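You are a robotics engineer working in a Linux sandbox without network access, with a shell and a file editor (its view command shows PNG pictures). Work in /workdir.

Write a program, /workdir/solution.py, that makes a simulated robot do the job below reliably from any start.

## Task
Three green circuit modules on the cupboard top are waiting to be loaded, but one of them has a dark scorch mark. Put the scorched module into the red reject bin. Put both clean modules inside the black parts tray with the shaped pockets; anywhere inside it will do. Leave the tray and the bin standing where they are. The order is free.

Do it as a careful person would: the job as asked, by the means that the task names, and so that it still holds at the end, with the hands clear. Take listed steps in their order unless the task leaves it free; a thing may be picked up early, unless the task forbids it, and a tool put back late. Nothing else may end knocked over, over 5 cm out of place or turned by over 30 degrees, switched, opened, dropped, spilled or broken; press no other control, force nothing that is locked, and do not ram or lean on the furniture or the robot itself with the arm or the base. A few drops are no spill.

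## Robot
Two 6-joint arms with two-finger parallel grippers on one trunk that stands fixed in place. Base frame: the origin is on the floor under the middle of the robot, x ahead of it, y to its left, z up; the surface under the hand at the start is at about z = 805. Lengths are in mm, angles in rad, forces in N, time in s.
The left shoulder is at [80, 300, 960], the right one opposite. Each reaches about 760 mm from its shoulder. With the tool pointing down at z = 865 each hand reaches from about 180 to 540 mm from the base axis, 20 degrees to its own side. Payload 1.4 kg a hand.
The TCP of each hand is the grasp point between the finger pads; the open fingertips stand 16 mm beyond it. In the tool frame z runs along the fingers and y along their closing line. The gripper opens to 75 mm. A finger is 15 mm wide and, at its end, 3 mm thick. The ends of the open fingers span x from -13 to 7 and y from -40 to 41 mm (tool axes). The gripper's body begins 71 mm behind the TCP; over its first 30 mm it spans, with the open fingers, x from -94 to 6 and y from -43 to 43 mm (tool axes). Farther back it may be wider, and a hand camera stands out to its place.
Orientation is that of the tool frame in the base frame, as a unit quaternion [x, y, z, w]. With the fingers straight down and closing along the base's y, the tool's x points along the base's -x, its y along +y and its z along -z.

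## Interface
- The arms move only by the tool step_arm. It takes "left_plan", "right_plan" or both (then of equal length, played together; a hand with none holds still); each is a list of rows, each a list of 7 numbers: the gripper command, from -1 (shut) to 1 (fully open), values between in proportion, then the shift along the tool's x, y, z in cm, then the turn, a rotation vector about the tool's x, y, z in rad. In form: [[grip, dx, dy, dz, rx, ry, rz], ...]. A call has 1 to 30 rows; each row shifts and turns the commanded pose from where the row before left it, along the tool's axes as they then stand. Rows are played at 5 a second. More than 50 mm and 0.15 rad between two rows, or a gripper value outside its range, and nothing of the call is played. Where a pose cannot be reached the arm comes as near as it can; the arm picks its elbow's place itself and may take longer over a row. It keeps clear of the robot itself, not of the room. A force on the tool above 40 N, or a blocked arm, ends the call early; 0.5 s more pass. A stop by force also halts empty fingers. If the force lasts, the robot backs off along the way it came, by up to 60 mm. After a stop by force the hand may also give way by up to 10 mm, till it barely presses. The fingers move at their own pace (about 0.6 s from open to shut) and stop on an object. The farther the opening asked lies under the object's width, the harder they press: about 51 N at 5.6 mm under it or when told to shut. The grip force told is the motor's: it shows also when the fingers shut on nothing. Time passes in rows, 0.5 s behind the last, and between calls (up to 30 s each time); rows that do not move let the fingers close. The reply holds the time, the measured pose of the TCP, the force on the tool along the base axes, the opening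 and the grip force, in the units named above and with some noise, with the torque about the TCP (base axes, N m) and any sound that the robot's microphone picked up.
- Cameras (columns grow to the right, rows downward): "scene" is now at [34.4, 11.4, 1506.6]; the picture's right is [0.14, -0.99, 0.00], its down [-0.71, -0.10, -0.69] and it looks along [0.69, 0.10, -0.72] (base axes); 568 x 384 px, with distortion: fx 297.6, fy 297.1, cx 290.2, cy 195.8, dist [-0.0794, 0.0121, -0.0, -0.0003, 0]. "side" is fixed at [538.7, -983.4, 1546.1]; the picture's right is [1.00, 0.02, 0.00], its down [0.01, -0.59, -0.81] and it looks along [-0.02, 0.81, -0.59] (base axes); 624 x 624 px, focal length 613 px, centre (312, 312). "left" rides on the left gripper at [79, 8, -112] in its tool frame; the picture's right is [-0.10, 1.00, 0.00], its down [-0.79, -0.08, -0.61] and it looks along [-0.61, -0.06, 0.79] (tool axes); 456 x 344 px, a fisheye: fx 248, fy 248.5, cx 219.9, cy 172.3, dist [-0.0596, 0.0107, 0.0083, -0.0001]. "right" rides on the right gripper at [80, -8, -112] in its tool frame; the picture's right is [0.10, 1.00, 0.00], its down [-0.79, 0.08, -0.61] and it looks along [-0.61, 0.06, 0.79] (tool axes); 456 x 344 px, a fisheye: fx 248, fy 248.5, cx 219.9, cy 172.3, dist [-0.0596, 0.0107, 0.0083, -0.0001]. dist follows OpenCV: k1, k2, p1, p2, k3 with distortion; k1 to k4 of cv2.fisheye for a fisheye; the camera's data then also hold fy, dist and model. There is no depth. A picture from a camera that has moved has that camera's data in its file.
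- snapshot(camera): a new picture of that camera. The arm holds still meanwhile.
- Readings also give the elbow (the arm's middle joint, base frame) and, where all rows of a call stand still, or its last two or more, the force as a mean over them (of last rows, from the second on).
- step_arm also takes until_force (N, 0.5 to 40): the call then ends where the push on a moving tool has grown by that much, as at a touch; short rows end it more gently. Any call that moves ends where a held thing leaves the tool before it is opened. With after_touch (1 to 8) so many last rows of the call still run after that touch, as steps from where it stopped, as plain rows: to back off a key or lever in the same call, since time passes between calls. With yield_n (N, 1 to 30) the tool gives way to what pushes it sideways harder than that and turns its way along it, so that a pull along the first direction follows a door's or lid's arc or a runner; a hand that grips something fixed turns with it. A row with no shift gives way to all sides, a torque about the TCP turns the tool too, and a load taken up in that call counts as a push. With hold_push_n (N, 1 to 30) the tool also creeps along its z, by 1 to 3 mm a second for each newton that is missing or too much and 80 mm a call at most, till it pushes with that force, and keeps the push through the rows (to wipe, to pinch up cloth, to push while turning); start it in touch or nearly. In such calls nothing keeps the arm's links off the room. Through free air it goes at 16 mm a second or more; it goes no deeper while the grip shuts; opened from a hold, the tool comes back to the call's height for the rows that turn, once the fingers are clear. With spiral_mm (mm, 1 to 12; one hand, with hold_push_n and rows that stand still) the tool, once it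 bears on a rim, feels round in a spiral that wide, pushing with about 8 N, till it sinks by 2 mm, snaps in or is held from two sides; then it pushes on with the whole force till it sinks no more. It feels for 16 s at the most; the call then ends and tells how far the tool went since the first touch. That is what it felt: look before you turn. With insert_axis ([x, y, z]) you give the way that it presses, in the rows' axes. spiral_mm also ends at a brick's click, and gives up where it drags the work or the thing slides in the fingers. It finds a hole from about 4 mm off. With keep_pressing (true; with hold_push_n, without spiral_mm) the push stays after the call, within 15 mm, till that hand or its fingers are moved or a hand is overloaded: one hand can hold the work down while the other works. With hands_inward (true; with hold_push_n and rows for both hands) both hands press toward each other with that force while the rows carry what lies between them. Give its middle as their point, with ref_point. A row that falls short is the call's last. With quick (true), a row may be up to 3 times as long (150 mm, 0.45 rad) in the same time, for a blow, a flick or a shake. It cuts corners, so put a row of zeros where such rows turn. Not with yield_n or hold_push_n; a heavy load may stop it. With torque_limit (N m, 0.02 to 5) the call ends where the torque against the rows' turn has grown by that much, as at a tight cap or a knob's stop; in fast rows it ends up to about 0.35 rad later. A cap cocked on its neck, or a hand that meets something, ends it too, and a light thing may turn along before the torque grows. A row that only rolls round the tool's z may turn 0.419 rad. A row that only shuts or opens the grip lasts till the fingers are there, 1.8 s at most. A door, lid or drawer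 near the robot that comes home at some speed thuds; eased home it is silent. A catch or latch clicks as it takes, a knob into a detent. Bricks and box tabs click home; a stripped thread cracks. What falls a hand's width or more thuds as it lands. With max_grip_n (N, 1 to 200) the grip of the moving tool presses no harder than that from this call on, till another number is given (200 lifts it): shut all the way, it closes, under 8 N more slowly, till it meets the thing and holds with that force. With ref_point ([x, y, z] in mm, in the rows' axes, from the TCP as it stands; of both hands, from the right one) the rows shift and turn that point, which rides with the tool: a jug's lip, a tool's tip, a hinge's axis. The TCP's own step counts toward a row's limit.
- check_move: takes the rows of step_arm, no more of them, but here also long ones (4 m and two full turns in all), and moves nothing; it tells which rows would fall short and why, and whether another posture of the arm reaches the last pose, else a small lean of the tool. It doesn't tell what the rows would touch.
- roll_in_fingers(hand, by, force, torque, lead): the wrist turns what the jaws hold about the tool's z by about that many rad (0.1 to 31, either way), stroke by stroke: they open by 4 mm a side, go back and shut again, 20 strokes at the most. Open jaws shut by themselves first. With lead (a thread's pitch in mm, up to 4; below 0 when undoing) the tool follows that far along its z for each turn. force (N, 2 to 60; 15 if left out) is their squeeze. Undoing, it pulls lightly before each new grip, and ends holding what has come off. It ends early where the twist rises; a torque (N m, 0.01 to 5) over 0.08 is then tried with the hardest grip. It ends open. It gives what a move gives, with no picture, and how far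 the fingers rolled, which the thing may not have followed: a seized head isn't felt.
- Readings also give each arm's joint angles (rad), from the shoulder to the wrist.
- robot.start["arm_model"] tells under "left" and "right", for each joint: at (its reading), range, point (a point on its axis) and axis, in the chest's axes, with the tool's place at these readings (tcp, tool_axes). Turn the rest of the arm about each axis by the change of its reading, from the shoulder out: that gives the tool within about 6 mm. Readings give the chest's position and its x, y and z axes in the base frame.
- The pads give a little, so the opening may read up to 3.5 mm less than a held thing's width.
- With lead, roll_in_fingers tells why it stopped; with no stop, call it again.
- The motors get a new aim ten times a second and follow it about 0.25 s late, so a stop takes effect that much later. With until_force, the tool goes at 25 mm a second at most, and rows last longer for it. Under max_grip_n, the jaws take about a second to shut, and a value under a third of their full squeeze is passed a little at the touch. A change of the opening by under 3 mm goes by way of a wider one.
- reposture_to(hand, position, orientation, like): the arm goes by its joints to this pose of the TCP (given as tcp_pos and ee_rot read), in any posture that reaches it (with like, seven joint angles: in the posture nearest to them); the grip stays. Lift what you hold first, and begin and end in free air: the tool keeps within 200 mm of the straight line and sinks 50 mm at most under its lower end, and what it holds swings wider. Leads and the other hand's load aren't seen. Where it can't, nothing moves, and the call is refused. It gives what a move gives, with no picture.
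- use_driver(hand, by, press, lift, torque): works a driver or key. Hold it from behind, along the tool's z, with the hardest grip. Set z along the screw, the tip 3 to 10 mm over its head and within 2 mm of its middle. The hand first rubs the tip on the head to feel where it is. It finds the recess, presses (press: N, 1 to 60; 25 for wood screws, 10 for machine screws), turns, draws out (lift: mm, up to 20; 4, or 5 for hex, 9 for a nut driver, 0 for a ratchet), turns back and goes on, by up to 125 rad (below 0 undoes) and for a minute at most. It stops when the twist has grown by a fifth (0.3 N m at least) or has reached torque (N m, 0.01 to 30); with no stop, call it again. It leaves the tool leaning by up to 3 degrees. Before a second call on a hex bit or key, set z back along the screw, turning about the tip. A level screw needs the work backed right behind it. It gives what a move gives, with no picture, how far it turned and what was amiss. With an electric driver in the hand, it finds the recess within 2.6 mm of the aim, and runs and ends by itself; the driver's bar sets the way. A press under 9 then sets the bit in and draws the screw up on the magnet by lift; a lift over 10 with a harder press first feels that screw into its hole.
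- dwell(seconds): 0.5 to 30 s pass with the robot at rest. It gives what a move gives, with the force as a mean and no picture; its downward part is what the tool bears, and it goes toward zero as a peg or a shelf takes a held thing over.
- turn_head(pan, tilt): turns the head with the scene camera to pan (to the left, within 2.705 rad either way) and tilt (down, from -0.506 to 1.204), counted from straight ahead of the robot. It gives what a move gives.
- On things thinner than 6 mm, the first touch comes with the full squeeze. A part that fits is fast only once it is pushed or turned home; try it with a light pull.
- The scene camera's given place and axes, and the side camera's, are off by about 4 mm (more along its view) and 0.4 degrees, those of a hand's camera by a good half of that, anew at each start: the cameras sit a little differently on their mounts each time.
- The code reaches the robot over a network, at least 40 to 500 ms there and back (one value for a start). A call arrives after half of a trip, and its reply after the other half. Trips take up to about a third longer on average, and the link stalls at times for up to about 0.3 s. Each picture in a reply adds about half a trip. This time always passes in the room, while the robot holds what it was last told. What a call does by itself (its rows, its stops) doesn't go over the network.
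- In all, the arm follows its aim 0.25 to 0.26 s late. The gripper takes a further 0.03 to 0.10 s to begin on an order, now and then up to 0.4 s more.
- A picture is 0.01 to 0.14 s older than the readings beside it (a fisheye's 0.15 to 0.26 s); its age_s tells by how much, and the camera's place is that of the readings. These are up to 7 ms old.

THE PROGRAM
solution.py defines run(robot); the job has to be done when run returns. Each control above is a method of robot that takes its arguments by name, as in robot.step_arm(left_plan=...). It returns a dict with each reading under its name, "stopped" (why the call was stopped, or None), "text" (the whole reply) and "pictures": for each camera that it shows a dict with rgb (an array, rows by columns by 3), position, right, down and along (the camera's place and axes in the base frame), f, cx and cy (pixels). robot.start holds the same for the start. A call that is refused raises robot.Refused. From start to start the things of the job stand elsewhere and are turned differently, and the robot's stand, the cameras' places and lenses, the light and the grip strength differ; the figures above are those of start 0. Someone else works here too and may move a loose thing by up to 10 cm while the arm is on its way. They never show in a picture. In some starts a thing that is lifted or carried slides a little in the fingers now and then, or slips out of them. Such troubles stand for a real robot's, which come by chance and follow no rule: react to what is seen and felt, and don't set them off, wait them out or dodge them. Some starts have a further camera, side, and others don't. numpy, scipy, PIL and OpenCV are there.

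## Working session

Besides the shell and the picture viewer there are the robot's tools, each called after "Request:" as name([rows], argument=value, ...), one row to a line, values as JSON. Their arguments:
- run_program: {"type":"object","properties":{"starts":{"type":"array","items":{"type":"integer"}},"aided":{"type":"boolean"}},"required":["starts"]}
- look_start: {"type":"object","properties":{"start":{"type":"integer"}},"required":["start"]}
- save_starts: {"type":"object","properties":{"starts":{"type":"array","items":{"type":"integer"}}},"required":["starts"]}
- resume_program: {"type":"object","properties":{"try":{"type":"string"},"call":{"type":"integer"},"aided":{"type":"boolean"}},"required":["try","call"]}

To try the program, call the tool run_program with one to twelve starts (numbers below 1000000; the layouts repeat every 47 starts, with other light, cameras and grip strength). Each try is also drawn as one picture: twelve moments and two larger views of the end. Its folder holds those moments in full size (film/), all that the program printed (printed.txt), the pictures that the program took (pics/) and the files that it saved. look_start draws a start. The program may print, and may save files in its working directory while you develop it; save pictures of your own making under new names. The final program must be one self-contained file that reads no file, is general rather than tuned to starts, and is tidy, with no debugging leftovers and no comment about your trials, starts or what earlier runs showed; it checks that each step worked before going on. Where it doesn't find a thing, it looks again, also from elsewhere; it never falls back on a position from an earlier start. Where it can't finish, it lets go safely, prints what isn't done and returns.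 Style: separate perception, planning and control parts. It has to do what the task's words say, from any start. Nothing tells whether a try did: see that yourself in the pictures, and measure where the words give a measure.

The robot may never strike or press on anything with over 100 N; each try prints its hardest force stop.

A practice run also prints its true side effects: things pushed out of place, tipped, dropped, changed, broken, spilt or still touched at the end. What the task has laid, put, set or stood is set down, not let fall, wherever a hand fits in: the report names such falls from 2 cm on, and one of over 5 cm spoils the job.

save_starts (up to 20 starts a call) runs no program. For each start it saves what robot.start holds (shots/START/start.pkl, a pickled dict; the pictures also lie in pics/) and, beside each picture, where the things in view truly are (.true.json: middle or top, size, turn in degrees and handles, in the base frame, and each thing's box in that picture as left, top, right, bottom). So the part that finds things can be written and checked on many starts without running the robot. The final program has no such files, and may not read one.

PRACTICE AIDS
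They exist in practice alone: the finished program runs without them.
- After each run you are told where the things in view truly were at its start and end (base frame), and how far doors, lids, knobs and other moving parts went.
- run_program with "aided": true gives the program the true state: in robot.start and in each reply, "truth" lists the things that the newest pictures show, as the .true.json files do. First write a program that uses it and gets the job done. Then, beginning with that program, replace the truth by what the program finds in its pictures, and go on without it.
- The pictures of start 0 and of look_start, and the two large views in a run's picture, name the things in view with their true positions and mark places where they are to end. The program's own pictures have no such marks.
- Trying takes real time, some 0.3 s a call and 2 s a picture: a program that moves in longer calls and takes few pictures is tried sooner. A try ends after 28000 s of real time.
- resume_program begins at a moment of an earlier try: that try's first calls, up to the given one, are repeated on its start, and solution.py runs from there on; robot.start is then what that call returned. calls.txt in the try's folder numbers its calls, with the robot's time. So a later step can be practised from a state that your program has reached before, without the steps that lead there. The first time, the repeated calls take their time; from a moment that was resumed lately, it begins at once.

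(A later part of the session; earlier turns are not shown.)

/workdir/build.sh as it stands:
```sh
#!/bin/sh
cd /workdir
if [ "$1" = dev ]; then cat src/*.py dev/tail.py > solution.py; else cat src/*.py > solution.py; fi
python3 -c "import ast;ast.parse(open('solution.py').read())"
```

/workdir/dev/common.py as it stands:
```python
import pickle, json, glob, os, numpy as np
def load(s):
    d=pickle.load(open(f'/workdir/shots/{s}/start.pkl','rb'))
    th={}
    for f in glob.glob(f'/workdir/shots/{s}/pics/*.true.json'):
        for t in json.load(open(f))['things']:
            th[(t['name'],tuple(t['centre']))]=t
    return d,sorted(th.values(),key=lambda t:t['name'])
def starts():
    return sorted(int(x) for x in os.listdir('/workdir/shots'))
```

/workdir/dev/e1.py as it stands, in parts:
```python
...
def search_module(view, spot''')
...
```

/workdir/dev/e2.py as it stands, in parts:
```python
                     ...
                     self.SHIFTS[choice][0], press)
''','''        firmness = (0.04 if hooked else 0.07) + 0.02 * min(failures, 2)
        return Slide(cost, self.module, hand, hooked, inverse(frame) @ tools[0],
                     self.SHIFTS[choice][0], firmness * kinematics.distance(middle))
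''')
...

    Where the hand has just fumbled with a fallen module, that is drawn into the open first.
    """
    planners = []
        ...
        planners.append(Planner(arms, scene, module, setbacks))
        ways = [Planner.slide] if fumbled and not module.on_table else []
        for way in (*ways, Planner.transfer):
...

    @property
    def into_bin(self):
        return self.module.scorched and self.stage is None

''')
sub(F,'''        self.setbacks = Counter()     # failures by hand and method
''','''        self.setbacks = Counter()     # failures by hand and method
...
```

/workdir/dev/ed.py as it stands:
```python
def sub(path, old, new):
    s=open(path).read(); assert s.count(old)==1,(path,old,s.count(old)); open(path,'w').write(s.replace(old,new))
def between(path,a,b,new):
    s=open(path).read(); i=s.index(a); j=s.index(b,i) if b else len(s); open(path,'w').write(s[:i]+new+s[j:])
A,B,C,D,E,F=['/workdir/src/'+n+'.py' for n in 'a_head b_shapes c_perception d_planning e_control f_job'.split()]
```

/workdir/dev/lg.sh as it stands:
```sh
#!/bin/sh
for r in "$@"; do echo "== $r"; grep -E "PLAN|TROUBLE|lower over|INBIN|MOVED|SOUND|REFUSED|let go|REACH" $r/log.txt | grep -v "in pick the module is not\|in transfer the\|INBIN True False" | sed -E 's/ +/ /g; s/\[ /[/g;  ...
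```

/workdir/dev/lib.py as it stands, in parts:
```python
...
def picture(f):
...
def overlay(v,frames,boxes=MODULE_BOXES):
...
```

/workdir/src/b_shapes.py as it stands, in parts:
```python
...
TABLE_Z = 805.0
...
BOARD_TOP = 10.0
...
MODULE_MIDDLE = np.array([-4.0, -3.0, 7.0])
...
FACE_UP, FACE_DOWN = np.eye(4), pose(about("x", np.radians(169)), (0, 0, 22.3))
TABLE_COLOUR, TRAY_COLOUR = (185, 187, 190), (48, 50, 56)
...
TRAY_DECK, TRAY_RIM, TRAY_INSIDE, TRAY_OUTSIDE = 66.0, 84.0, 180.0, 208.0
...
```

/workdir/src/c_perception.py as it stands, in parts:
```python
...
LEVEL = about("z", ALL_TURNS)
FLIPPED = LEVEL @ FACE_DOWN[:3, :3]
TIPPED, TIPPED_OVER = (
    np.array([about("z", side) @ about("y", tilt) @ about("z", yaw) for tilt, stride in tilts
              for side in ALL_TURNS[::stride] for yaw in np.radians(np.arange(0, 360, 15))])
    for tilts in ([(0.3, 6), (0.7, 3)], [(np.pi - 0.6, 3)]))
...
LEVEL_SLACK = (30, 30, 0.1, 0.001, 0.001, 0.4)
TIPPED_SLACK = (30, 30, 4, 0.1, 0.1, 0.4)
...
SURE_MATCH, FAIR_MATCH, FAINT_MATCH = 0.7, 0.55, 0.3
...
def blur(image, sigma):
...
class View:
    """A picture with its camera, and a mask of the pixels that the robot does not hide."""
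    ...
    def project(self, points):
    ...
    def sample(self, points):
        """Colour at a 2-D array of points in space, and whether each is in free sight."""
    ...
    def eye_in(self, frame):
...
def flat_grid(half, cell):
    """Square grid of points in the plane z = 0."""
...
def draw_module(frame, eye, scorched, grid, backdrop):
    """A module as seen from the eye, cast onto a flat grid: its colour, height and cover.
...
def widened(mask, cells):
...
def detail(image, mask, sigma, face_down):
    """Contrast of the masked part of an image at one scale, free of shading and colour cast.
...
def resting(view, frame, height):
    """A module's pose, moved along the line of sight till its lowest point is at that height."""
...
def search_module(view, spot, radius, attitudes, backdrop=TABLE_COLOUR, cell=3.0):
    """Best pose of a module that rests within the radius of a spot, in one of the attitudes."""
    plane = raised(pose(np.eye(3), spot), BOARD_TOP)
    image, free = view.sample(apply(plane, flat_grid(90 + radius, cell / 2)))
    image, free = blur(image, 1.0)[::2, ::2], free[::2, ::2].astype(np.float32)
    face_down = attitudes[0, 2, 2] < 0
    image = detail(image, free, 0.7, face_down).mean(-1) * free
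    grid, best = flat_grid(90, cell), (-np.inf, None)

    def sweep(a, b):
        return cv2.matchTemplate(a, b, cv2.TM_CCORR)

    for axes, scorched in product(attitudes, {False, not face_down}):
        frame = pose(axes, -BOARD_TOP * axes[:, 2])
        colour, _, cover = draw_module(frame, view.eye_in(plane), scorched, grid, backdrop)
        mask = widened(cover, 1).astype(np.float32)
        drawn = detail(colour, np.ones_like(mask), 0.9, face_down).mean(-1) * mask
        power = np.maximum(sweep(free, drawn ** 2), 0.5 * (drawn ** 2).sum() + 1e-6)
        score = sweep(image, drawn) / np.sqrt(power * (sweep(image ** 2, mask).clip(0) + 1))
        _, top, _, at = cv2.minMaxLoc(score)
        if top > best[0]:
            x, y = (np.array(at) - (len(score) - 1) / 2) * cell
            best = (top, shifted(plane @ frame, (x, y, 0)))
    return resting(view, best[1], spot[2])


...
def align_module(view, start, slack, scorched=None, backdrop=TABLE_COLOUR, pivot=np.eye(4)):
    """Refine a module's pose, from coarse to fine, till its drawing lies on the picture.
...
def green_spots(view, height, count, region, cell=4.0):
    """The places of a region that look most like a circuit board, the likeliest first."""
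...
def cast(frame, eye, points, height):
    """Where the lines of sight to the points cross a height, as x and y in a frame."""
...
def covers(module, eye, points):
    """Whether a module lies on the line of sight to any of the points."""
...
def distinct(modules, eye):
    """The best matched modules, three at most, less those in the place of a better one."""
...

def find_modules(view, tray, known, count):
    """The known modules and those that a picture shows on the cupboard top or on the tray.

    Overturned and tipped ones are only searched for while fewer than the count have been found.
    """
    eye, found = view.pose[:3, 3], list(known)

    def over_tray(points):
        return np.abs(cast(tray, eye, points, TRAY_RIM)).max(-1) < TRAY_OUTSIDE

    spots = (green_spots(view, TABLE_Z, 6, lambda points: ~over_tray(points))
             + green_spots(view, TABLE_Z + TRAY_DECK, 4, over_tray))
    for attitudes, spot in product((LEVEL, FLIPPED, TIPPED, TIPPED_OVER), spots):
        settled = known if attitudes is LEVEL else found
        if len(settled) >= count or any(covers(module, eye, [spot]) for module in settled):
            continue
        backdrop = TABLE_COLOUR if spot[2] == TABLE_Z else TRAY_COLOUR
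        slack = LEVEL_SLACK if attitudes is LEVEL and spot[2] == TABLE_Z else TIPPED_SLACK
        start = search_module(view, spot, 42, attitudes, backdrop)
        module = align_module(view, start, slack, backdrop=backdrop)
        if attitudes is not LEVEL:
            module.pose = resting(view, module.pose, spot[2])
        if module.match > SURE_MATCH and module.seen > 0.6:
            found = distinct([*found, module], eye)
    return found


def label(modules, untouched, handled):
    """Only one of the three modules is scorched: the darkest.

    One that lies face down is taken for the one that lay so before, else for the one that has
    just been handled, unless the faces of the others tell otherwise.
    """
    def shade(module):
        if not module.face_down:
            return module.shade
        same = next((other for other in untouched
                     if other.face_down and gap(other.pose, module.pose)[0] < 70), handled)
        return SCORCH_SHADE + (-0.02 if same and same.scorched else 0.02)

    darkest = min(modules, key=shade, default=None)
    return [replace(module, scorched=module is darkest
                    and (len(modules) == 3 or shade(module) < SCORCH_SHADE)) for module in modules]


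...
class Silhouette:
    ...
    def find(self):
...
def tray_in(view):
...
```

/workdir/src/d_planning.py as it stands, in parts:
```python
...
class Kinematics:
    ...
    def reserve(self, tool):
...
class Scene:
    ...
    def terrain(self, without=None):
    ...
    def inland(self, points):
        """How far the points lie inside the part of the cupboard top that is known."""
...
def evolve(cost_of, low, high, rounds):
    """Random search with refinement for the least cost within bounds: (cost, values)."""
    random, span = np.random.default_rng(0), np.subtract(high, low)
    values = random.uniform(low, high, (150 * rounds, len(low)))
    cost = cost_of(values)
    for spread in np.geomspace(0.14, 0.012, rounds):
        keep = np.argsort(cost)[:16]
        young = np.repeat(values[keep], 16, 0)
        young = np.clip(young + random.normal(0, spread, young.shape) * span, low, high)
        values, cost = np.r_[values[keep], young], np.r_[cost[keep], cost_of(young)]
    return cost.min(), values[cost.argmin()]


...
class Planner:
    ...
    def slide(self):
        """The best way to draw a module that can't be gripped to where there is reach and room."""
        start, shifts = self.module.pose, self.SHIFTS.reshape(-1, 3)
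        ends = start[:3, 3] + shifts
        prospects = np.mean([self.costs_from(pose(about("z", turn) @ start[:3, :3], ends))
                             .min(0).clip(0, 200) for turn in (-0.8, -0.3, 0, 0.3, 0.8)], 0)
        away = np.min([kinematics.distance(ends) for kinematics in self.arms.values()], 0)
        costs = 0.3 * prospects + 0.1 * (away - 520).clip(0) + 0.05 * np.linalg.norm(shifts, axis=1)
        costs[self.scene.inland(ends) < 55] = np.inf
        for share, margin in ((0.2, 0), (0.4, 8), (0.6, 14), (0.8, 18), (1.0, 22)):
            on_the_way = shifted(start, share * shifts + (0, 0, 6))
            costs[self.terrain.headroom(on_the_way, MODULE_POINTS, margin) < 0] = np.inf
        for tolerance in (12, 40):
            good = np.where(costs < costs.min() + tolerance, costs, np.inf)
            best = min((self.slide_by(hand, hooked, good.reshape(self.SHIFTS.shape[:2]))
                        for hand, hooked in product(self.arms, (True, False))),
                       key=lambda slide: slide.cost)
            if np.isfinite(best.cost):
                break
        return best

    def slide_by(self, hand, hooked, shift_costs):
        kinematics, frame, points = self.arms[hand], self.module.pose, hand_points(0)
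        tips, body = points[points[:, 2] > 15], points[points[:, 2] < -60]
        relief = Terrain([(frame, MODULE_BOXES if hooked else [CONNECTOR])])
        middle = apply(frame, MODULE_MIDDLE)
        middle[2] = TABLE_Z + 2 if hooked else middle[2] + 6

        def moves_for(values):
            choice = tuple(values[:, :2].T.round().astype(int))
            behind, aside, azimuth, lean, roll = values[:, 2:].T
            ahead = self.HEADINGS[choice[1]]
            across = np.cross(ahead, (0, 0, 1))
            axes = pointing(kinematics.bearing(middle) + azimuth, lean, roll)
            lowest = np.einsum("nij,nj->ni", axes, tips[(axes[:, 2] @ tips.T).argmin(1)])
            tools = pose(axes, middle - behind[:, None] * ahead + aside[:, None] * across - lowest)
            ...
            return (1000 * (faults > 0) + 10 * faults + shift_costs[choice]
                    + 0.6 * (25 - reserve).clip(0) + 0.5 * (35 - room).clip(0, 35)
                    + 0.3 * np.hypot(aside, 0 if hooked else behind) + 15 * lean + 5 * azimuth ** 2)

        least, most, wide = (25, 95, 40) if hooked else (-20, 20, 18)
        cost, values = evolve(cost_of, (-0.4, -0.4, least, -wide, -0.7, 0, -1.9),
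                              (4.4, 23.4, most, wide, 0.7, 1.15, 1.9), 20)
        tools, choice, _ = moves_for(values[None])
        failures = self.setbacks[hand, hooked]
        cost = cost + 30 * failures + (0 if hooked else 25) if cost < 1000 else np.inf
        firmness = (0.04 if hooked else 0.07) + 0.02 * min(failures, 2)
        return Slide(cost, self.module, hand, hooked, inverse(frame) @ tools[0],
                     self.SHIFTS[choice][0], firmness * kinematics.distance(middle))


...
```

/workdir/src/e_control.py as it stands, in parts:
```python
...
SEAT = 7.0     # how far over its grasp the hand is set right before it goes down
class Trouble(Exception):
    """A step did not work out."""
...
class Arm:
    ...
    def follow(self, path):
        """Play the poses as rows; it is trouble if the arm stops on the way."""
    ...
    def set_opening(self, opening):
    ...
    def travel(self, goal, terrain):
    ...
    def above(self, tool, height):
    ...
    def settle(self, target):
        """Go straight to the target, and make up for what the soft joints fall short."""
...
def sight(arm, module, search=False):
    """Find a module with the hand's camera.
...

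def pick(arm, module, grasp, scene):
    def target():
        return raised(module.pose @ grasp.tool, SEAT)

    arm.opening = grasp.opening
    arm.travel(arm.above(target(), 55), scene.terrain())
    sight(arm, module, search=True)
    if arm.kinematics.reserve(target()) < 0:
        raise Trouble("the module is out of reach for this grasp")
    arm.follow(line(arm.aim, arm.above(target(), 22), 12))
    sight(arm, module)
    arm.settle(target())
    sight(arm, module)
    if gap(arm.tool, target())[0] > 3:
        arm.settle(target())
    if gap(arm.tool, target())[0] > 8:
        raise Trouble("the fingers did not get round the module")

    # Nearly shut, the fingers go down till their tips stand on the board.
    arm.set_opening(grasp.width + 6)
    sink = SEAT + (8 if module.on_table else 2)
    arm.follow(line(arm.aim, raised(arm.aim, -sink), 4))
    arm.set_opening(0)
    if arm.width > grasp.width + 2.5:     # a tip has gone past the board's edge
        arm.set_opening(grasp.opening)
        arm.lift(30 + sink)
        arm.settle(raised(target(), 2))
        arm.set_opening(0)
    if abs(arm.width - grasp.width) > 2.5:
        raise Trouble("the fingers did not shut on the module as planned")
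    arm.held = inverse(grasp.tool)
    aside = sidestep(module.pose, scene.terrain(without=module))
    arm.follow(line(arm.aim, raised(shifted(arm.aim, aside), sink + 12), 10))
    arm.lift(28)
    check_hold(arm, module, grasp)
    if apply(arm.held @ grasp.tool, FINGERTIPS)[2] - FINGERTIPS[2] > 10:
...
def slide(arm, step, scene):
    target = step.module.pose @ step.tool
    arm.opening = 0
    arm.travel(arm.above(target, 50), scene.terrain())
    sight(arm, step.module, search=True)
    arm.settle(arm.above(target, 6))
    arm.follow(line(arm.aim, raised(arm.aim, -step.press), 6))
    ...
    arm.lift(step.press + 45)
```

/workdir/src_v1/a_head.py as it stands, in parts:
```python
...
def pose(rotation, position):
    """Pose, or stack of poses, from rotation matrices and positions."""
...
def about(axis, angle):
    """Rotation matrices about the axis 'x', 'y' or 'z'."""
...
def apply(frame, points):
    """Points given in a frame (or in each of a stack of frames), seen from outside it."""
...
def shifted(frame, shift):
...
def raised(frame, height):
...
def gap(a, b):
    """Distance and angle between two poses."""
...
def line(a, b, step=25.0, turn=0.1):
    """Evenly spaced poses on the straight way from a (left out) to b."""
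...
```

View /workdir/view/a.png

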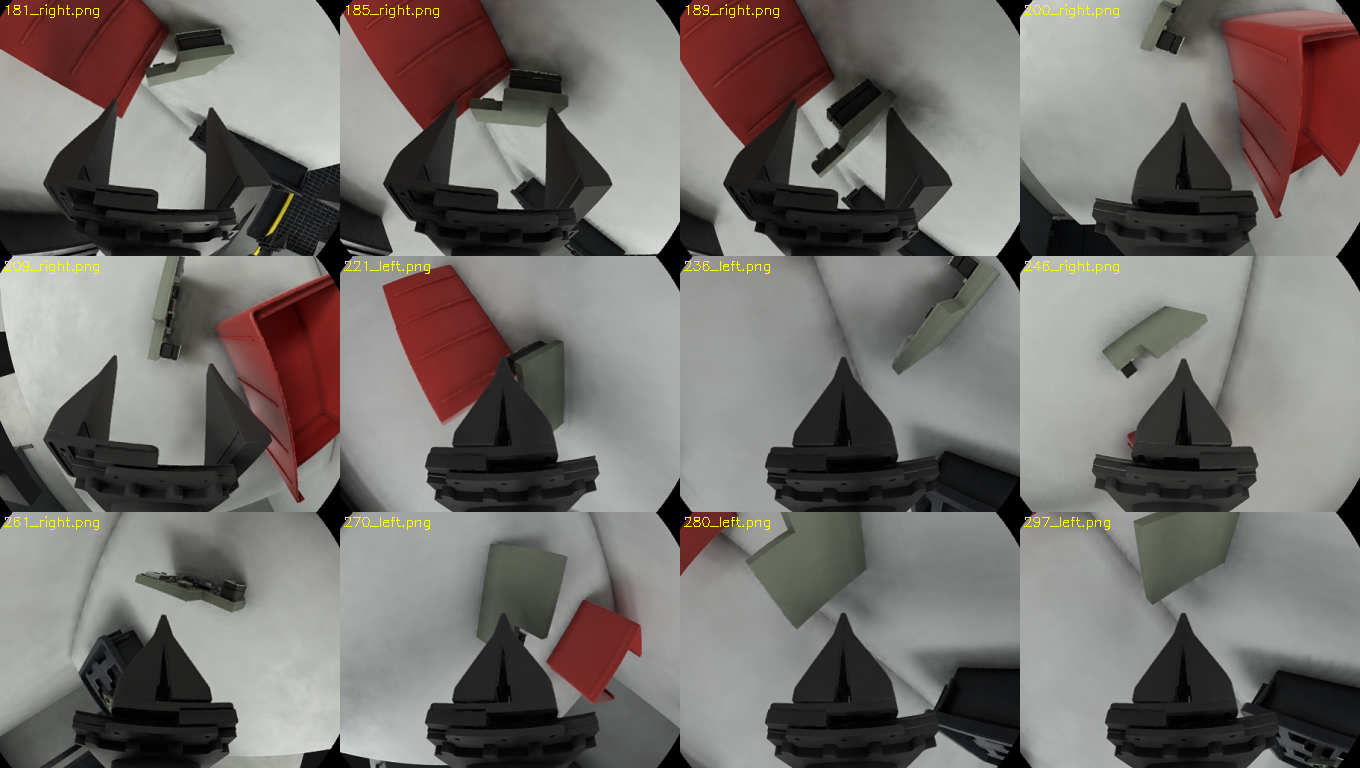

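```bash
cd /workdir/dev && cat t18.py | head -30; cat > t23.py <<'E'
from lib import *
import sys
def search(view, spot, radius, attitudes, backdrop=TABLE_COLOUR, cell=3.0):
    plane = raised(pose(np.eye(3), spot), BOARD_TOP)
    image, free = view.sample(apply(plane, flat_grid(90 + radius, cell / 2)))
    image, free = blur(image, 1.0)[::2, ::2], free[::2, ::2].astype(np.float32)
    images=[detail(image, free, 0.7, b).mean(-1) * free for b in (False,True)]
    grid, best = flat_grid(90, cell), (-np.inf, None);eye=view.eye_in(plane)
    sweep=lambda a,b:cv2.matchTemplate(a, b, cv2.TM_CCORR)
    for axes in attitudes:
      back=bool(eye@axes[:,2]<0);image=images[back]
      for scorched in {False,not back}:
        frame = pose(axes, -BOARD_TOP * axes[:, 2])
        colour, _, cover = draw_module(frame, eye, scorched, grid, backdrop)
        mask = widened(cover, 1).astype(np.float32)
        drawn = detail(colour, np.ones_like(mask), 0.9, back).mean(-1) * mask
        power = np.maximum(sweep(free, drawn ** 2), 0.5 * (drawn ** 2).sum() + 1e-6)
        score = sweep(image, drawn) / np.sqrt(power * (sweep(image ** 2, mask).clip(0) + 1))
        _, top, _, at = cv2.minMaxLoc(score)
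        if top > best[0]:
            x, y = (np.array(at) - (len(score) - 1) / 2) * cell
            best = (top, shifted(plane @ frame, (x, y, 0)))
    return resting(view, best[1], spot[2])
SIDE=LEVEL@about('y',np.radians(-100));END=LEVEL@about('x',np.radians(-99.5))
fs=[]
for r,idx in (('031_start31',(0,1,4,6,9,-1)),('030_start31',(1,)),('027_start21',(0,)),('028_start15',(0,))):
    a=sorted(f for f in glob.glob(f'/workdir/runs/{r}/pics/*scene.png') if '/000' not in f);fs+=[a[i] for i in idx]
ims=[]
for f in fs:
    v=View(picture(f));T=tray_in(v).find();eye=v.pose[:3,3]
    for spot in green_spots(v,TABLE_Z,3,lambda p:np.abs(cast(T, eye, p, TRAY_RIM)).max(-1) > TRAY_OUTSIDE):
        o=[];R=[]
        for n,att,sl in (('up',LEVEL,LEVEL_SLACK),('down',FLIPPED,LEVEL_SLACK),('side',SIDE,LEVEL_SLACK),('end',END,LEVEL_SLACK),('down*',FLIPPED,TIPPED_SLACK),('over',TIPPED_OVER,TIPPED_SLACK)):
            s=search(v,spot,42,att);m=align_module(v,s,sl,pivot=pose(s[:3,:3].T,np.zeros(3)));m.pose=resting(v,m.pose,805)
            c=apply(m.pose,[0,0,15]);o.append(f'{n} {m.match:.2f} ({c[0]:.0f},{c[1]:.0f},{c[2]:.0f})');R.append(m)
            if n=='up' and m.match>.8: break
        if len(o)>1 and max(m.match for m in R)>.5:
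            print(f[14:],' | '.join(o),flush=True)
            m=max(R,key=lambda m:m.match);u,w=(v.project(spot)*2).astype(int);ims.append(cv2.resize(overlay(v,[])[w-70:w+50,u-60:u+60],(300,300),interpolation=cv2.INTER_CUBIC))
while len(ims)%4: ims.append(ims[0]*0)
cv2.imwrite('/workdir/view/a.png',np.vstack([np.hstack(ims[i:i+4]) for i in range(0,len(ims),4)]))
E
python3 t23.py
```

```text
from data import *
from mont import montage
ims=[]
def crop(v,fr,spot):
    im=overlay(v,fr,[(*b[:4],0,0) for b in (BOARD,TAB)]);p=(v.project(spot)*2).astype(int);r=int(220/v.pixel_size_at(pose(np.eye(3),spot)))
    im=cv2.copyMakeBorder(im,r,r,r,r,0);return im[p[1]:p[1]+2*r,p[0]:p[0]+2*r]
for run,c,spot in (('016_start15',32,(416,-208)),('016_start15',53,(416,-212)),('016_start21',63,(508,-68)),('016_start21',84,(512,-68))):
    f=files(run)[c];cam=f[:-4].split('_')[-1];spot=np.r_[spot,805.]
    v=hv({'hand':cam},f,75)[0] if cam in('left','right') else View(picture(f))
    s=search_module(v,spot,42,FLIPPED);d=align_module(v,s,TIPPED_SLACK);print(d.match,six(inverse(s)@d.pose))
    ims+=[crop(v,[s],spot),crop(v,[d.pose],spot)]
montage(ims,'../view/fd2.png',4,380,['']*9)
031_start31/pics/170_scene.png up 0.31 (712,-224,820) | down 0.67 (638,-191,813) | side 0.28 (660,-162,846) | end 0.38 (641,-129,859) | down* 0.86 (627,-186,839) | over 0.88 (632,-189,836)
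031_start31/pics/170_scene.png up 0.33 (616,-251,820) | down 0.67 (638,-191,813) | side 0.40 (627,-226,846) | end 0.00 (580,-228,859) | down* 0.86 (627,-186,839) | over 0.88 (632,-189,836)
031_start31/pics/178_scene.png up 0.31 (712,-225,820) | down 0.66 (637,-190,813) | side 0.28 (659,-162,846) | end 0.38 (641,-129,859) | down* 0.85 (625,-185,840) | over 0.86 (630,-189,838)
031_start31/pics/178_scene.png up 0.33 (616,-251,820) | down 0.66 (637,-190,813) | side 0.40 (627,-226,846) | end 0.00 (577,-225,859) | down* 0.85 (625,-185,840) | over 0.86 (630,-189,838)
031_start31/pics/217_scene.png up 0.34 (655,-165,820) | down 0.70 (626,-182,813) | side 0.21 (576,-138,846) | end 0.30 (634,-127,859) | down* 0.89 (609,-169,832) | over 0.89 (605,-167,838)
031_start31/pics/217_scene.png up 0.16 (579,-170,820) | down 0.70 (626,-182,813) | side 0.22 (593,-224,846) | end 0.30 (581,-182,859) | down* 0.89 (609,-169,832) | over 0.89 (605,-167,838)
031_start31/pics/241_scene.png up 0.13 (738,-34,820) | down 0.42 (727,-20,813) | side 0.39 (661,-3,846) | end 0.39 (708,22,859) | down* 0.42 (718,-21,822) | over 0.92 (646,-7,857)
031_start31/pics/241_scene.png up 0.58 (624,-14,820) | down 0.37 (655,2,813) | side 0.51 (594,-66,846) | end 0.45 (626,-53,859) | down* 0.38 (646,2,824) | over 0.92 (646,-7,856)
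031_start31/pics/276_scene.png up 0.14 (761,-42,820) | down 0.42 (715,-44,813) | side 0.35 (671,3,846) | end 0.35 (701,6,859) | down* 0.38 (705,-43,826) | over 0.55 (686,-6,837)
031_start31/pics/276_scene.png up 0.52 (646,-11,820) | down 0.42 (715,-44,813) | side 0.27 (675,-70,846) | end 0.54 (647,-52,859) | down* 0.37 (705,-43,826) | over 0.90 (661,-9,859)
031_start31/pics/426_scene.png up 0.17 (731,-25,820) | down 0.39 (711,-53,813) | side 0.37 (669,-3,846) | end 0.00 (719,17,859) | down* 0.48 (699,-48,824) | over 0.91 (662,-15,859)
031_start31/pics/426_scene.png up 0.52 (649,-20,820) | down 0.40 (713,-51,813) | side 0.37 (669,-3,846) | end 0.52 (650,-60,859) | down* 0.48 (699,-47,825) | over 0.91 (662,-15,859)
030_start31/pics/177_scene.png up 0.30 (711,-225,820) | down 0.67 (637,-190,813) | side 0.29 (660,-162,846) | end 0.33 (642,-130,859) | down* 0.89 (627,-186,839) | over 0.90 (631,-189,837)
030_start31/pics/177_scene.png up 0.32 (616,-251,820) | down 0.67 (637,-190,813) | side 0.38 (627,-226,846) | end 0.00 (577,-192,859) | down* 0.89 (627,-186,839) | over 0.90 (631,-189,837)
027_start21/pics/082_scene.png up 0.46 (500,-184,820) | down 0.83 (485,-200,813) | side 0.32 (473,-187,846) | end 0.36 (436,-171,859) | down* 0.91 (481,-199,816) | over 0.86 (481,-201,817)
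028_start15/pics/045_scene.png up 0.30 (432,-180,820) | down 0.83 (428,-219,813) | side 0.29 (408,-210,846) | end 0.33 (392,-169,859) | down* 0.83 (426,-218,815) | over 0.80 (423,-214,822)
028_start15/pics/045_scene.png up 0.31 (444,-301,820) | down 0.83 (428,-219,813) | side 0.12 (419,-222,846) | end 0.27 (386,-289,859) | down* 0.83 (426,-218,815) | over 0.82 (424,-216,820)
```

View /workdir/view/a.png

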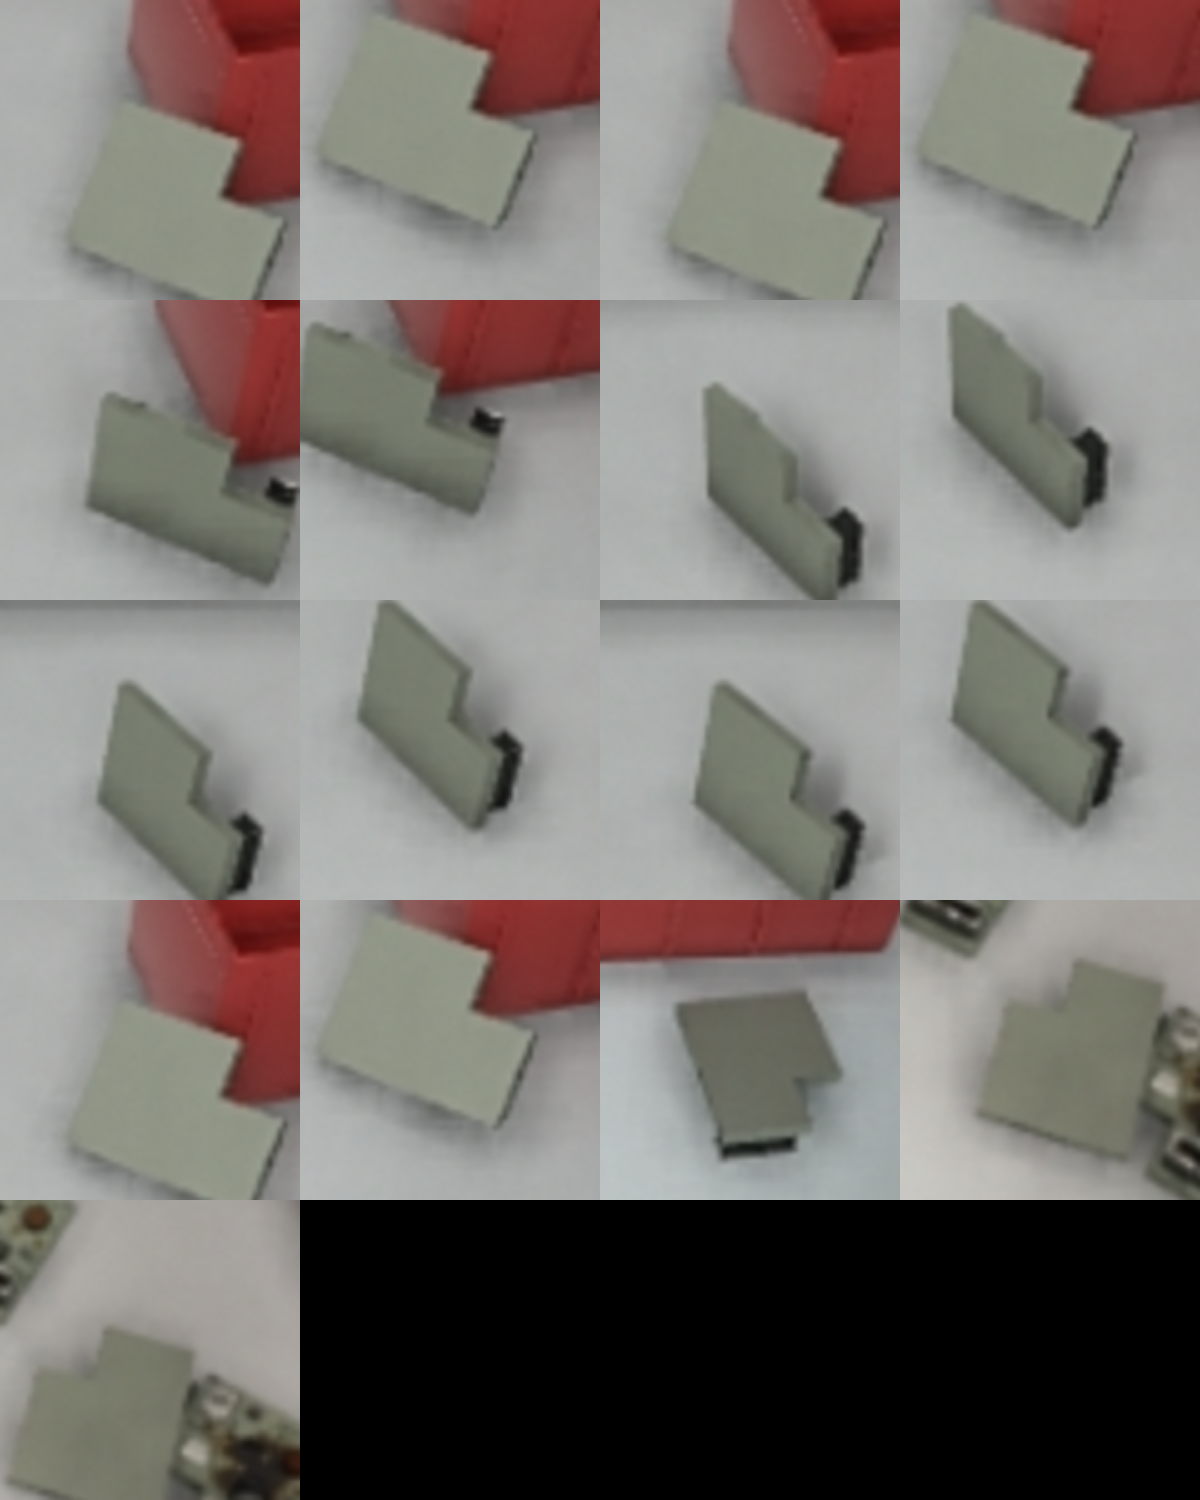

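```bash
cd /workdir/dev && cat > t23.py <<'E'
from lib import *
import sys
SIDE=LEVEL@about('y',np.radians(-96));END=LEVEL@about('x',np.radians(-96))
fs=[]
for r,idx in (('031_start31',(0,4,6,9,-1)),('030_start31',(3,)),('027_start21',(0,)),('028_start15',(0,))):
    a=sorted(f for f in glob.glob(f'/workdir/runs/{r}/pics/*scene.png') if '/000' not in f);fs+=[a[i] for i in idx]
for f in fs:
    v=View(picture(f));T=tray_in(v).find();eye=v.pose[:3,3]
    for spot in green_spots(v,TABLE_Z,3,lambda p:np.abs(cast(T, eye, p, TRAY_RIM)).max(-1) > TRAY_OUTSIDE):
        o=[];R=[];fr=lambda A,s:A[s*A[:,:,2]@(eye-spot)>0]
        for n,att,sl in (('up',LEVEL,LEVEL_SLACK),('down',FLIPPED,TIPPED_SLACK),('side+',fr(SIDE,1),TIPPED_SLACK),('side-',fr(SIDE,-1),TIPPED_SLACK),('end+',fr(END,1),TIPPED_SLACK),('end-',fr(END,-1),TIPPED_SLACK),('over',TIPPED_OVER,TIPPED_SLACK)):
            s=search_module(v,spot,42,att);m=align_module(v,s,sl,pivot=pose(s[:3,:3].T,np.zeros(3)));m.pose=resting(v,m.pose,805)
            c=apply(m.pose,[0,0,15]);o.append(f'{n} {m.match:.2f}'+(f' ({c[0]:.0f},{c[1]:.0f},{c[2]:.0f} t{np.degrees(np.arccos(m.pose[2,2])):.0f})' if m.match>.6 else ''));R.append(m)
            if n=='up' and m.match>.8: break
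        if len(o)>1 and max(m.match for m in R)>.5:
            print(f[14:],' | '.join(o),flush=True)
E
python3 - <<'E'
from ed import *
sub(C,"    face_down = attitudes[0, 2, 2] < 0\n","    face_down = attitudes[0, :, 2] @ view.eye_in(plane) < 0\n")
E
python3 t23.py
```

```text
031_start31/pics/170_scene.png up 0.31 | down 0.86 (627,-186,839 t151) | side+ 0.33 | side- 0.86 (620,-183,856 t116) | end+ 0.32 | end- 0.65 (625,-175,863 t88) | over 0.88 (632,-189,836 t141)
031_start31/pics/170_scene.png up 0.33 | down 0.86 (627,-186,839 t151) | side+ 0.42 | side- 0.86 (619,-183,856 t117) | end+ 0.25 | end- 0.65 (625,-175,863 t88) | over 0.88 (632,-189,836 t141)
031_start31/pics/217_scene.png up 0.34 | down 0.89 (609,-169,832 t165) | side+ 0.33 | side- 0.91 (611,-174,848 t89) | end+ 0.29 | end- 0.52 | over 0.89 (605,-167,838 t159)
031_start31/pics/217_scene.png up 0.16 | down 0.89 (609,-169,832 t165) | side+ 0.29 | side- 0.91 (611,-174,848 t89) | end+ 0.31 | end- 0.28 | over 0.89 (605,-167,838 t159)
031_start31/pics/241_scene.png up 0.13 | down 0.42 | side+ 0.39 | side- 0.89 (665,-22,849 t89) | end+ 0.53 | end- 0.60 (632,-12,868 t96) | over 0.92 (646,-7,857 t126)
031_start31/pics/241_scene.png up 0.58 | down 0.38 | side+ 0.49 | side- 0.89 (665,-22,849 t89) | end+ 0.53 | end- 0.60 (633,-12,868 t96) | over 0.92 (646,-7,856 t126)
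031_start31/pics/276_scene.png up 0.14 | down 0.38 | side+ 0.42 | side- 0.89 (683,-23,847 t100) | end+ 0.55 | end- 0.73 (678,-15,863 t88) | over 0.55
031_start31/pics/276_scene.png up 0.52 | down 0.37 | side+ 0.53 | side- 0.89 (683,-23,847 t100) | end+ 0.00 | end- 0.73 (678,-15,863 t88) | over 0.90 (661,-9,859 t126)
031_start31/pics/426_scene.png up 0.17 | down 0.48 | side+ 0.44 | side- 0.90 (684,-29,847 t100) | end+ 0.47 | end- 0.73 (678,-21,863 t87) | over 0.91 (662,-15,859 t128)
031_start31/pics/426_scene.png up 0.52 | down 0.48 | side+ 0.45 | side- 0.90 (684,-29,847 t100) | end+ 0.00 | end- 0.73 (677,-21,863 t87) | over 0.91 (662,-15,859 t128)
030_start31/pics/206_scene.png up 0.24 | down 0.78 (639,-166,819 t164) | side+ 0.28 | side- 0.92 (620,-179,847 t100) | end+ 0.44 | end- 0.69 (611,-166,863 t82) | over 0.91 (614,-172,840 t161)
030_start31/pics/206_scene.png up 0.29 | down 0.89 (618,-175,834 t167) | side+ 0.35 | side- 0.92 (620,-179,847 t101) | end+ 0.21 | end- 0.69 (612,-166,863 t82) | over 0.91 (614,-172,840 t161)
027_start21/pics/082_scene.png up 0.46 | down 0.91 (481,-199,816 t174) | side+ 0.00 | side- 0.51 | end+ 0.34 | end- 0.57 | over 0.86 (481,-201,817 t170)
028_start15/pics/045_scene.png up 0.30 | down 0.83 (426,-218,815 t171) | side+ 0.32 | side- 0.60 | end+ 0.31 | end- 0.60 | over 0.80 (423,-214,822 t166)
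028_start15/pics/045_scene.png up 0.31 | down 0.83 (426,-218,815 t171) | side+ 0.33 | side- 0.60 | end+ 0.40 | end- 0.00 | over 0.82 (424,-216,820 t169)
```

```bash
cd /workdir/dev && cat > e3.py <<'E'
from ed import *
sub(C,'''FLIPPED = LEVEL @ FACE_DOWN[:3, :3]
''','''FLIPPED = LEVEL @ FACE_DOWN[:3, :3]
ON_EDGE = np.concatenate([LEVEL @ about(axis, np.radians(-96)) for axis in "xy"])
''')
sub(C,'''    @property
    def on_table(self):''','''    @property
    def steep(self):
        return bool(abs(self.pose[2, 2]) < 0.7)

    @property
    def on_table(self):''')
between(C,'def find_modules(','def label(','''def modules_at(view, spot, attitudes):
    """Good fits near a spot: one at most that shows its face, and one that shows its back."""
    backdrop = TABLE_COLOUR if spot[2] == TABLE_Z else TRAY_COLOUR
    slack = LEVEL_SLACK if attitudes is LEVEL and spot[2] == TABLE_Z else TIPPED_SLACK
    facing = attitudes[:, :, 2] @ (view.pose[:3, 3] - spot) > 0
    for side in set(facing):
        start = search_module(view, spot, 42, attitudes[facing == side], backdrop)
        level = pose(start[:3, :3].T, np.zeros(3))
        module = align_module(view, start, slack, backdrop=backdrop, pivot=level)
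        if attitudes is not LEVEL:
            module.pose = resting(view, module.pose, spot[2])
        if module.match > SURE_MATCH and module.seen > 0.6:
            yield module


def find_modules(view, tray, known, count):
    """The known modules and those that a picture shows on the cupboard top or on the tray.

    Overturned and tipped ones are only searched for while fewer than the count have been found.
    """
    eye, found = view.pose[:3, 3], list(known)

    def over_tray(points):
        return np.abs(cast(tray, eye, points, TRAY_RIM)).max(-1) < TRAY_OUTSIDE

    spots = (green_spots(view, TABLE_Z, 6, lambda points: ~over_tray(points))
             + green_spots(view, TABLE_Z + TRAY_DECK, 4, over_tray))
    for kinds, spot in product(([LEVEL], [FLIPPED, ON_EDGE], [TIPPED], [TIPPED_OVER]), spots):
        settled = known if kinds[0] is LEVEL else found
        if len(settled) < count and not any(covers(module, eye, [spot]) for module in settled):
            for attitudes in kinds:
                found = distinct([*found, *modules_at(view, spot, attitudes)], eye)
    return found


''')
sub(D,'''        costs[self.scene.inland(ends) < 55] = np.inf
''','''        if self.module.steep:     # it is to tip over, best onto its back, and needs room for that
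            lengths = np.linalg.norm(shifts, axis=1)
            faceward = shifts @ start[:3, 2] / lengths
            costs += np.where(lengths > 60, 15 * faceward + 80 * (1 - np.abs(faceward)), np.inf)
        costs[self.scene.inland(ends) < 55] = np.inf
''')
sub(D,'''product(self.arms, (True, False))),''','''product(self.arms, {True, self.module.steep})),''')
sub(D,'''        middle = apply(frame, MODULE_MIDDLE)
        middle[2] = TABLE_Z + 2 if hooked else middle[2] + 6
''','''        middle, failures = apply(frame, MODULE_MIDDLE), self.setbacks[hand, hooked]
        if self.module.steep and failures < 2:
            middle[2], firmness = middle[2] + 14 - 15 * failures, 0
        else:
            middle[2] = TABLE_Z + 2 if hooked else middle[2] + 6
            firmness = (0.04 if hooked else 0.07) + 0.02 * min(failures, 2)
''')
sub(D,'''        failures = self.setbacks[hand, hooked]
        cost = cost''','''        cost = cost''')
sub(D,'''np.inf
        firmness = (0.04 if hooked else 0.07) + 0.02 * min(failures, 2)
''','''np.inf
''')
sub(D,'''    Where the hand has just fumbled with a fallen module, that is drawn into the open first.
''','''    A fallen module is first drawn into the open if it stands on edge, or if the hand has just
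    fumbled with it.
''')
sub(D,"if fumbled and not module.on_table else []","if module.steep or fumbled and not module.on_table else []")
between(E,'def pick(','    arm.set_opening(0)\n    if arm.width > grasp','''def pick(arm, module, grasp, scene):
    def upward():
        return module.pose[:3, 2] * (-1 if module.face_down else 1)

    def target(height=0):
        """The tool's pose at a height over where it is set right, square to the board."""
        over = shifted(module.pose @ grasp.tool, (SEAT + height) * upward())
        return arm.above(raised(over, -height), height)

    arm.opening = grasp.opening
    arm.travel(target(55), scene.terrain())
    sight(arm, module, search=True)
    if arm.kinematics.reserve(target()) < 0:
        raise Trouble("the module is out of reach for this grasp")
    arm.follow(line(arm.aim, target(22), 12))
    sight(arm, module)
    arm.settle(target())
    sight(arm, module)
    if gap(arm.tool, target())[0] > 3:
        arm.settle(target())
    if gap(arm.tool, target())[0] > 8:
        raise Trouble("the fingers did not get round the module")

    # Nearly shut, the fingers go down till their tips stand on the board.
    arm.set_opening(grasp.width + 6)
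    sink = SEAT + (8 if module.on_table else 2)
    arm.follow(line(arm.aim, shifted(arm.aim, -sink * upward()), 4))
''')
sub(E,"arm.settle(raised(target(), 2))","arm.settle(target(2))")
sub(E,'''    sight(arm, step.module, search=True)
    arm.settle(''','''    if step.module.on_table:
        sight(arm, step.module, search=True)
    arm.settle(''')
E
python3 e3.py && cd .. && ./build.sh dev && awk 'length>100{print FILENAME": "FNR}' src/*.py; sed -n '160,170p' runs/031_start31/calls.txt; tail -2 runs/031_start31/calls.txt
```

```text
160 282.5 s snapshot
161 283.8 s step_arm
162 285.0 s step_arm
163 286.2 s step_arm
164 291.8 s step_arm
165 292.6 s reposture_to
166 293.7 s turn_head
167 293.8 s snapshot
168 305.8 s step_arm
169 306.9 s dwell
170 307.0 s snapshot
385 1048.7 s turn_head
386 1048.8 s snapshot
```

Request:
resume_program(try="029_start31", call=142, aided=true)

```text
start 31: the program ran to its end; ended at 380 s after 85 calls; force stops 0; side effects: none; picture: runs/032_start31/film.png
truly, at the start (base frame, mm): scorched control module middle [438.0, -86.0, 820.0], turned 175.0 degrees; red reject bin middle [745.0, -290.0, 867.0], turned 12.0 degrees; control module middle [525.0, 105.0, 820.0], turned 60.0 degrees; high parts tray middle [525.0, 396.0, 847.0], turned -2.0 degrees; control module middle [682.0, 25.0, 820.0], turned 107.0 degrees
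truly, at the end (base frame, mm): scorched control module middle [742.0, -261.0, 818.0], turned 113.0 degrees; red reject bin middle [746.0, -291.0, 867.0], turned 11.0 degrees; control module middle [455.0, 351.0, 886.0], turned 136.0 degrees; high parts tray middle [525.0, 396.0, 847.0], turned -2.0 degrees; control module middle [563.0, 429.0, 886.0], turned 146.0 degrees
All three modules are sorted.
```

Request:
resume_program(try="031_start31", call=167, aided=true)

```text
start 31: the program ran to its end; ended at 325 s after 19 calls; force stops 3, the hardest at 40 N; side effects: mod was dropped, not set down; scorched control module was let fall 8 cm into its place; picture: runs/033_start31/film.png
truly, at the start (base frame, mm): scorched control module middle [438.0, -86.0, 820.0], turned 175.0 degrees; red reject bin middle [745.0, -290.0, 867.0], turned 12.0 degrees; control module middle [525.0, 105.0, 820.0], turned 60.0 degrees; high parts tray middle [525.0, 396.0, 847.0], turned -2.0 degrees; control module middle [682.0, 25.0, 820.0], turned 107.0 degrees
truly, at the end (base frame, mm): scorched control module middle [608.0, -165.0, 848.0], turned -27.0 degrees; red reject bin middle [745.0, -290.0, 867.0], turned 12.0 degrees; control module middle [455.0, 351.0, 886.0], turned 136.0 degrees; high parts tray middle [525.0, 396.0, 847.0], turned -2.0 degrees; control module middle [563.0, 429.0, 886.0], turned 146.0 degrees
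Looking again: the module is not where it was seen.
Stopped: the left arm stopped: stopped in row 3 (left hand): the force on the tool passed its limit at 40 N (the readings are from after the stop); the commanded pose is now the measured one.
Not done: the scorched module is not seen in the reject bin; 1 of the 2 clean modules seen in the tray.
```

Request:
resume_program(try="031_start31", call=386, aided=true)

```text
start 31: the program ran to its end; ended at 1392 s after 221 calls; force stops 0; side effects: none; picture: runs/034_start31/film.png
truly, at the start (base frame, mm): scorched control module middle [438.0, -86.0, 820.0], turned 175.0 degrees; red reject bin middle [745.0, -290.0, 867.0], turned 12.0 degrees; control module middle [525.0, 105.0, 820.0], turned 60.0 degrees; high parts tray middle [525.0, 396.0, 847.0], turned -2.0 degrees; control module middle [682.0, 25.0, 820.0], turned 107.0 degrees
truly, at the end (base frame, mm): scorched control module middle [752.0, -287.0, 824.0], turned -173.0 degrees; red reject bin middle [745.0, -290.0, 867.0], turned 12.0 degrees; control module middle [455.0, 351.0, 886.0], turned 136.0 degrees; high parts tray middle [525.0, 396.0, 847.0], turned -2.0 degrees; control module middle [563.0, 429.0, 886.0], turned 146.0 degrees
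Looking again: the right arm stopped: stopped in row 9 (right hand): the held thing left the tool; the commanded pose is now the measured one.
Looking again: the right arm stopped: stopped in row 8 (right hand): the held thing left the tool; the commanded pose is now the measured one.
Looking again: the module is not in the fingers as it should be.
All three modules are sorted.
```

```bash
cd /workdir && dev/lg.sh runs/03[234]_*; grep -h " wait " runs/03[34]*/log.txt
```

```text
== runs/032_start31
[8] right S [619 -183 853 173] $288 tabB+42 [530 20 827 5]
[37] lower over -2.921883361355526 pred [536 18 808] yaw 12 tilt 168 low 801 true ([529, 13, 823], 7, 176, [804, 843])
[44] right S [528 5 828 -6] $29 tabA-12 None
[75] lower over 0.2533408136930575 pred [757 -266 860] yaw 101 tilt 108 low 809 true ([756, -261, 864], 100, 105, [804, 925])
[81] INBIN True True
[85] none
== runs/033_start31
[8] left S [569 425 866 145] $99 endB+24 [550 46 805 92]
[11] TROUBLE in sight not where it was seen
[13] TROUBLE in follow the left arm stopped: stopped in row 3 (left hand): the force on the tool passed its limit at 40 N (the readings are from after
[13] TROUBLE in let_go the left arm stopped: stopped in row 3 (left hand): the force on the tool passed its limit at 40 N (the readings are from after
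[15] TROUBLE in follow the left arm stopped: stopped in row 3 (left hand): the force on the tool passed its limit at 40 N (the readings are from after
[15] TROUBLE in let_go the left arm stopped: stopped in row 3 (left hand): the force on the tool passed its limit at 40 N (the readings are from after
[17] TROUBLE in follow the left arm stopped: stopped in row 3 (left hand): the force on the tool passed its limit at 40 N (the readings are from after
[17] TROUBLE in let_go the left arm stopped: stopped in row 3 (left hand): the force on the tool passed its limit at 40 N (the readings are from after
== runs/034_start31
[8] Slide right S [674 -17 849 128] $69 [-120 120 0 ] hook [-1 73 -67] [17 -5 38]
[20] right S [647 18 805 129] $91 endB+42 [568 -27 805 90]
[39] TROUBLE in follow the right arm stopped: stopped in row 9 (right hand): the held thing left the tool; the commanded pose is now the measured one
[43] let go
[47] left S [613 4 805 118] $88 pinch2+42 [553 -26 805 89]
[77] lower over -1.9572946065834458 pred [561 -31 817] yaw 89 tilt 3 low 799 true ([555, -20, 821], 90, 1, [804, 838])
[84] right S [549 -25 805 88 ] $48 pinchE-25 None
[104] TROUBLE in follow the right arm stopped: stopped in row 8 (right hand): the held thing left the tool; the commanded pose is now the measured one
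[108] let go
[112] right S [543 -39 805 81] $61 pinch+24 [548 -67 805 102]
[140] lower over -1.5754205228471392 pred [550 -64 819] yaw 102 tilt 2 low 802 true ([548, -61, 821], 102, 1, [805, 837])
[147] right S [547 -70 805 101] $51 pinchE-12 None
[164] TROUBLE in check_hold not in the fingers as it should be
[165] TROUBLE in follow the right arm stopped: stopped in row 1 (right hand): the held thing left the tool; the commanded pose is now the measured one
[165] TROUBLE in let_go the right arm stopped: stopped in row 1 (right hand): the held thing left the tool; the commanded pose is now the measured one
[169] let go
[173] right S [538 -75 805 102] $36 pinchE+0 None
[211] lower over -1.1580849960654405 pred [747 -286 870] yaw -159 tilt 61 low 807 true ([737, -278, 872], -139, 62, [809, 935])
[217] INBIN True True
[221] none
[8]    wait [ 598.2 -166.7  848.3  149.5] m0.92 s1.00 sh0.99 t89
[8]    wait [569.5 425.9 866.8 145.5] m0.88 s1.00 sh0.99 t2
[8]    wait [674.  -17.8 849.8 128.2] m0.90 s1.00 sh1.03 t100
[20]    wait [647.6  18.7 805.  129.3] m0.91 s1.00 sh0.28 t0
[47]    wait [613.1   4.5 805.  118.2] m0.90 s1.00 sh0.29 t0
[84]    wait [549.2 -25.9 805.   88. ] m0.88 s1.00 sh0.28 t0
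[112]    wait [543.4 -39.4 805.   81.5] m0.88 s1.00 sh0.29 t0
[147]    wait [547.  -70.  805.  101.8] m0.91 s1.00 sh0.26 t0
[173]    wait [538.3 -75.2 805.  102.7] m0.91 s1.00 sh0.29 t0
```

```bash
cd /workdir && cut -c1-170 runs/033_start31/log.txt | grep -v "in let_go\|in pick\|in transfer"; ls runs/033_start31/film runs/033_start31/pics/*.png; python3 dev/mont.py view/a.png 2 600 $(ls runs/033_start31/film/* | tail -3) $(ls runs/033_start31/pics/*left.png | tail -1)
```

```text
[1]     move 1 [ 197.3  514.1 1078.3] lag [0.1 0.3 0.2] F [-2.0, -4.1, -6.6] w 74.8
[2]     move 1 [ 197.3 -513.2 1076.5] lag [-1.7  2.7 -3.4] F [-1.2, 0.7, -3.7] w 75.1
[3]     move 1 [ 198.4  515.6 1071.9] lag [0.9 1.4 3. ] F [1.2, 0.5, 3.0] w 74.8
[5]     move 1 [ 196.6 -512.6 1066.5] lag [-0.9  1.6 -2.4] F [2.4, -2.2, 4.0] w 75.1
[8] containers 0.97 0.91
[8] SURVEY bin [ 752.8 -303.3  805.    11.6] tray [534.8 385.8 805.   -1.8]
[8]    wait [ 598.2 -166.7  848.3  149.5] m0.92 s1.00 sh0.99 t89
[8]    wait [569.5 425.9 866.8 145.5] m0.88 s1.00 sh0.99 t2
[8]    load [462.3 348.8 864.4 135.7] m0.88 s1.00 sh1.00 t1
[8] PLAN Transfer left S [569.5 425.9 866.8 145.5] $99 endB+24 [550.4  46.7 805.   92.7]
[9]     move 17 [584.5 377.2 966.9] lag [27.1  1.3  9.3] F [-14.8, 0.6, -7.4] w 74.8
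[11]   align m0.22 s0.99 [-13.2  -8.7  -5.7  -1.2  -4.2  -0.7]
[11]   align m0.41 s0.95 [-2.5 34.7 13.2  8.6 -0.1 -4.7]
[11] TROUBLE in sight the module is not where it was seen
[12]     move 2 [585.  377.  965.6] lag [27.6  1.1  8. ] F [-12.8, -0.2, -5.8] w 74.8
[13] TROUBLE in follow the left arm stopped: stopped in row 3 (left hand): the force on the tool passed its limit at 40 N (the readings are from after the stop); the comm
[14]     move 2 [604.1 378.  961. ] lag [-2.6  0.  -3.7] F [-16.8, -0.5, -13.0] w 74.8
[15] TROUBLE in follow the left arm stopped: stopped in row 3 (left hand): the force on the tool passed its limit at 40 N (the readings are from after the stop); the comm
[16]     move 2 [604.  377.7 957.2] lag [ -5.3  -0.6 -11.8] F [11.0, 0.6, 2.4] w 74.8
[17] TROUBLE in follow the left arm stopped: stopped in row 3 (left hand): the force on the tool passed its limit at 40 N (the readings are from after the stop); the comm
[18]     move 18 [ 197.   512.6 1080.8] lag [-0.5 -1.6 11.9] F [2.9, 1.3, 5.0] w 74.8
runs/033_start31/pics/198_scene.png
runs/033_start31/pics/206_scene.png
runs/033_start31/pics/209_left.png

runs/033_start31/film:
00_258s.png
01_275s.png
02_275s.png
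03_292s.png
04_292s.png
05_294s.png
06_294s.png
07_300s.png
08_300s.png
09_316s.png
10_316s.png
11_325s.png
```

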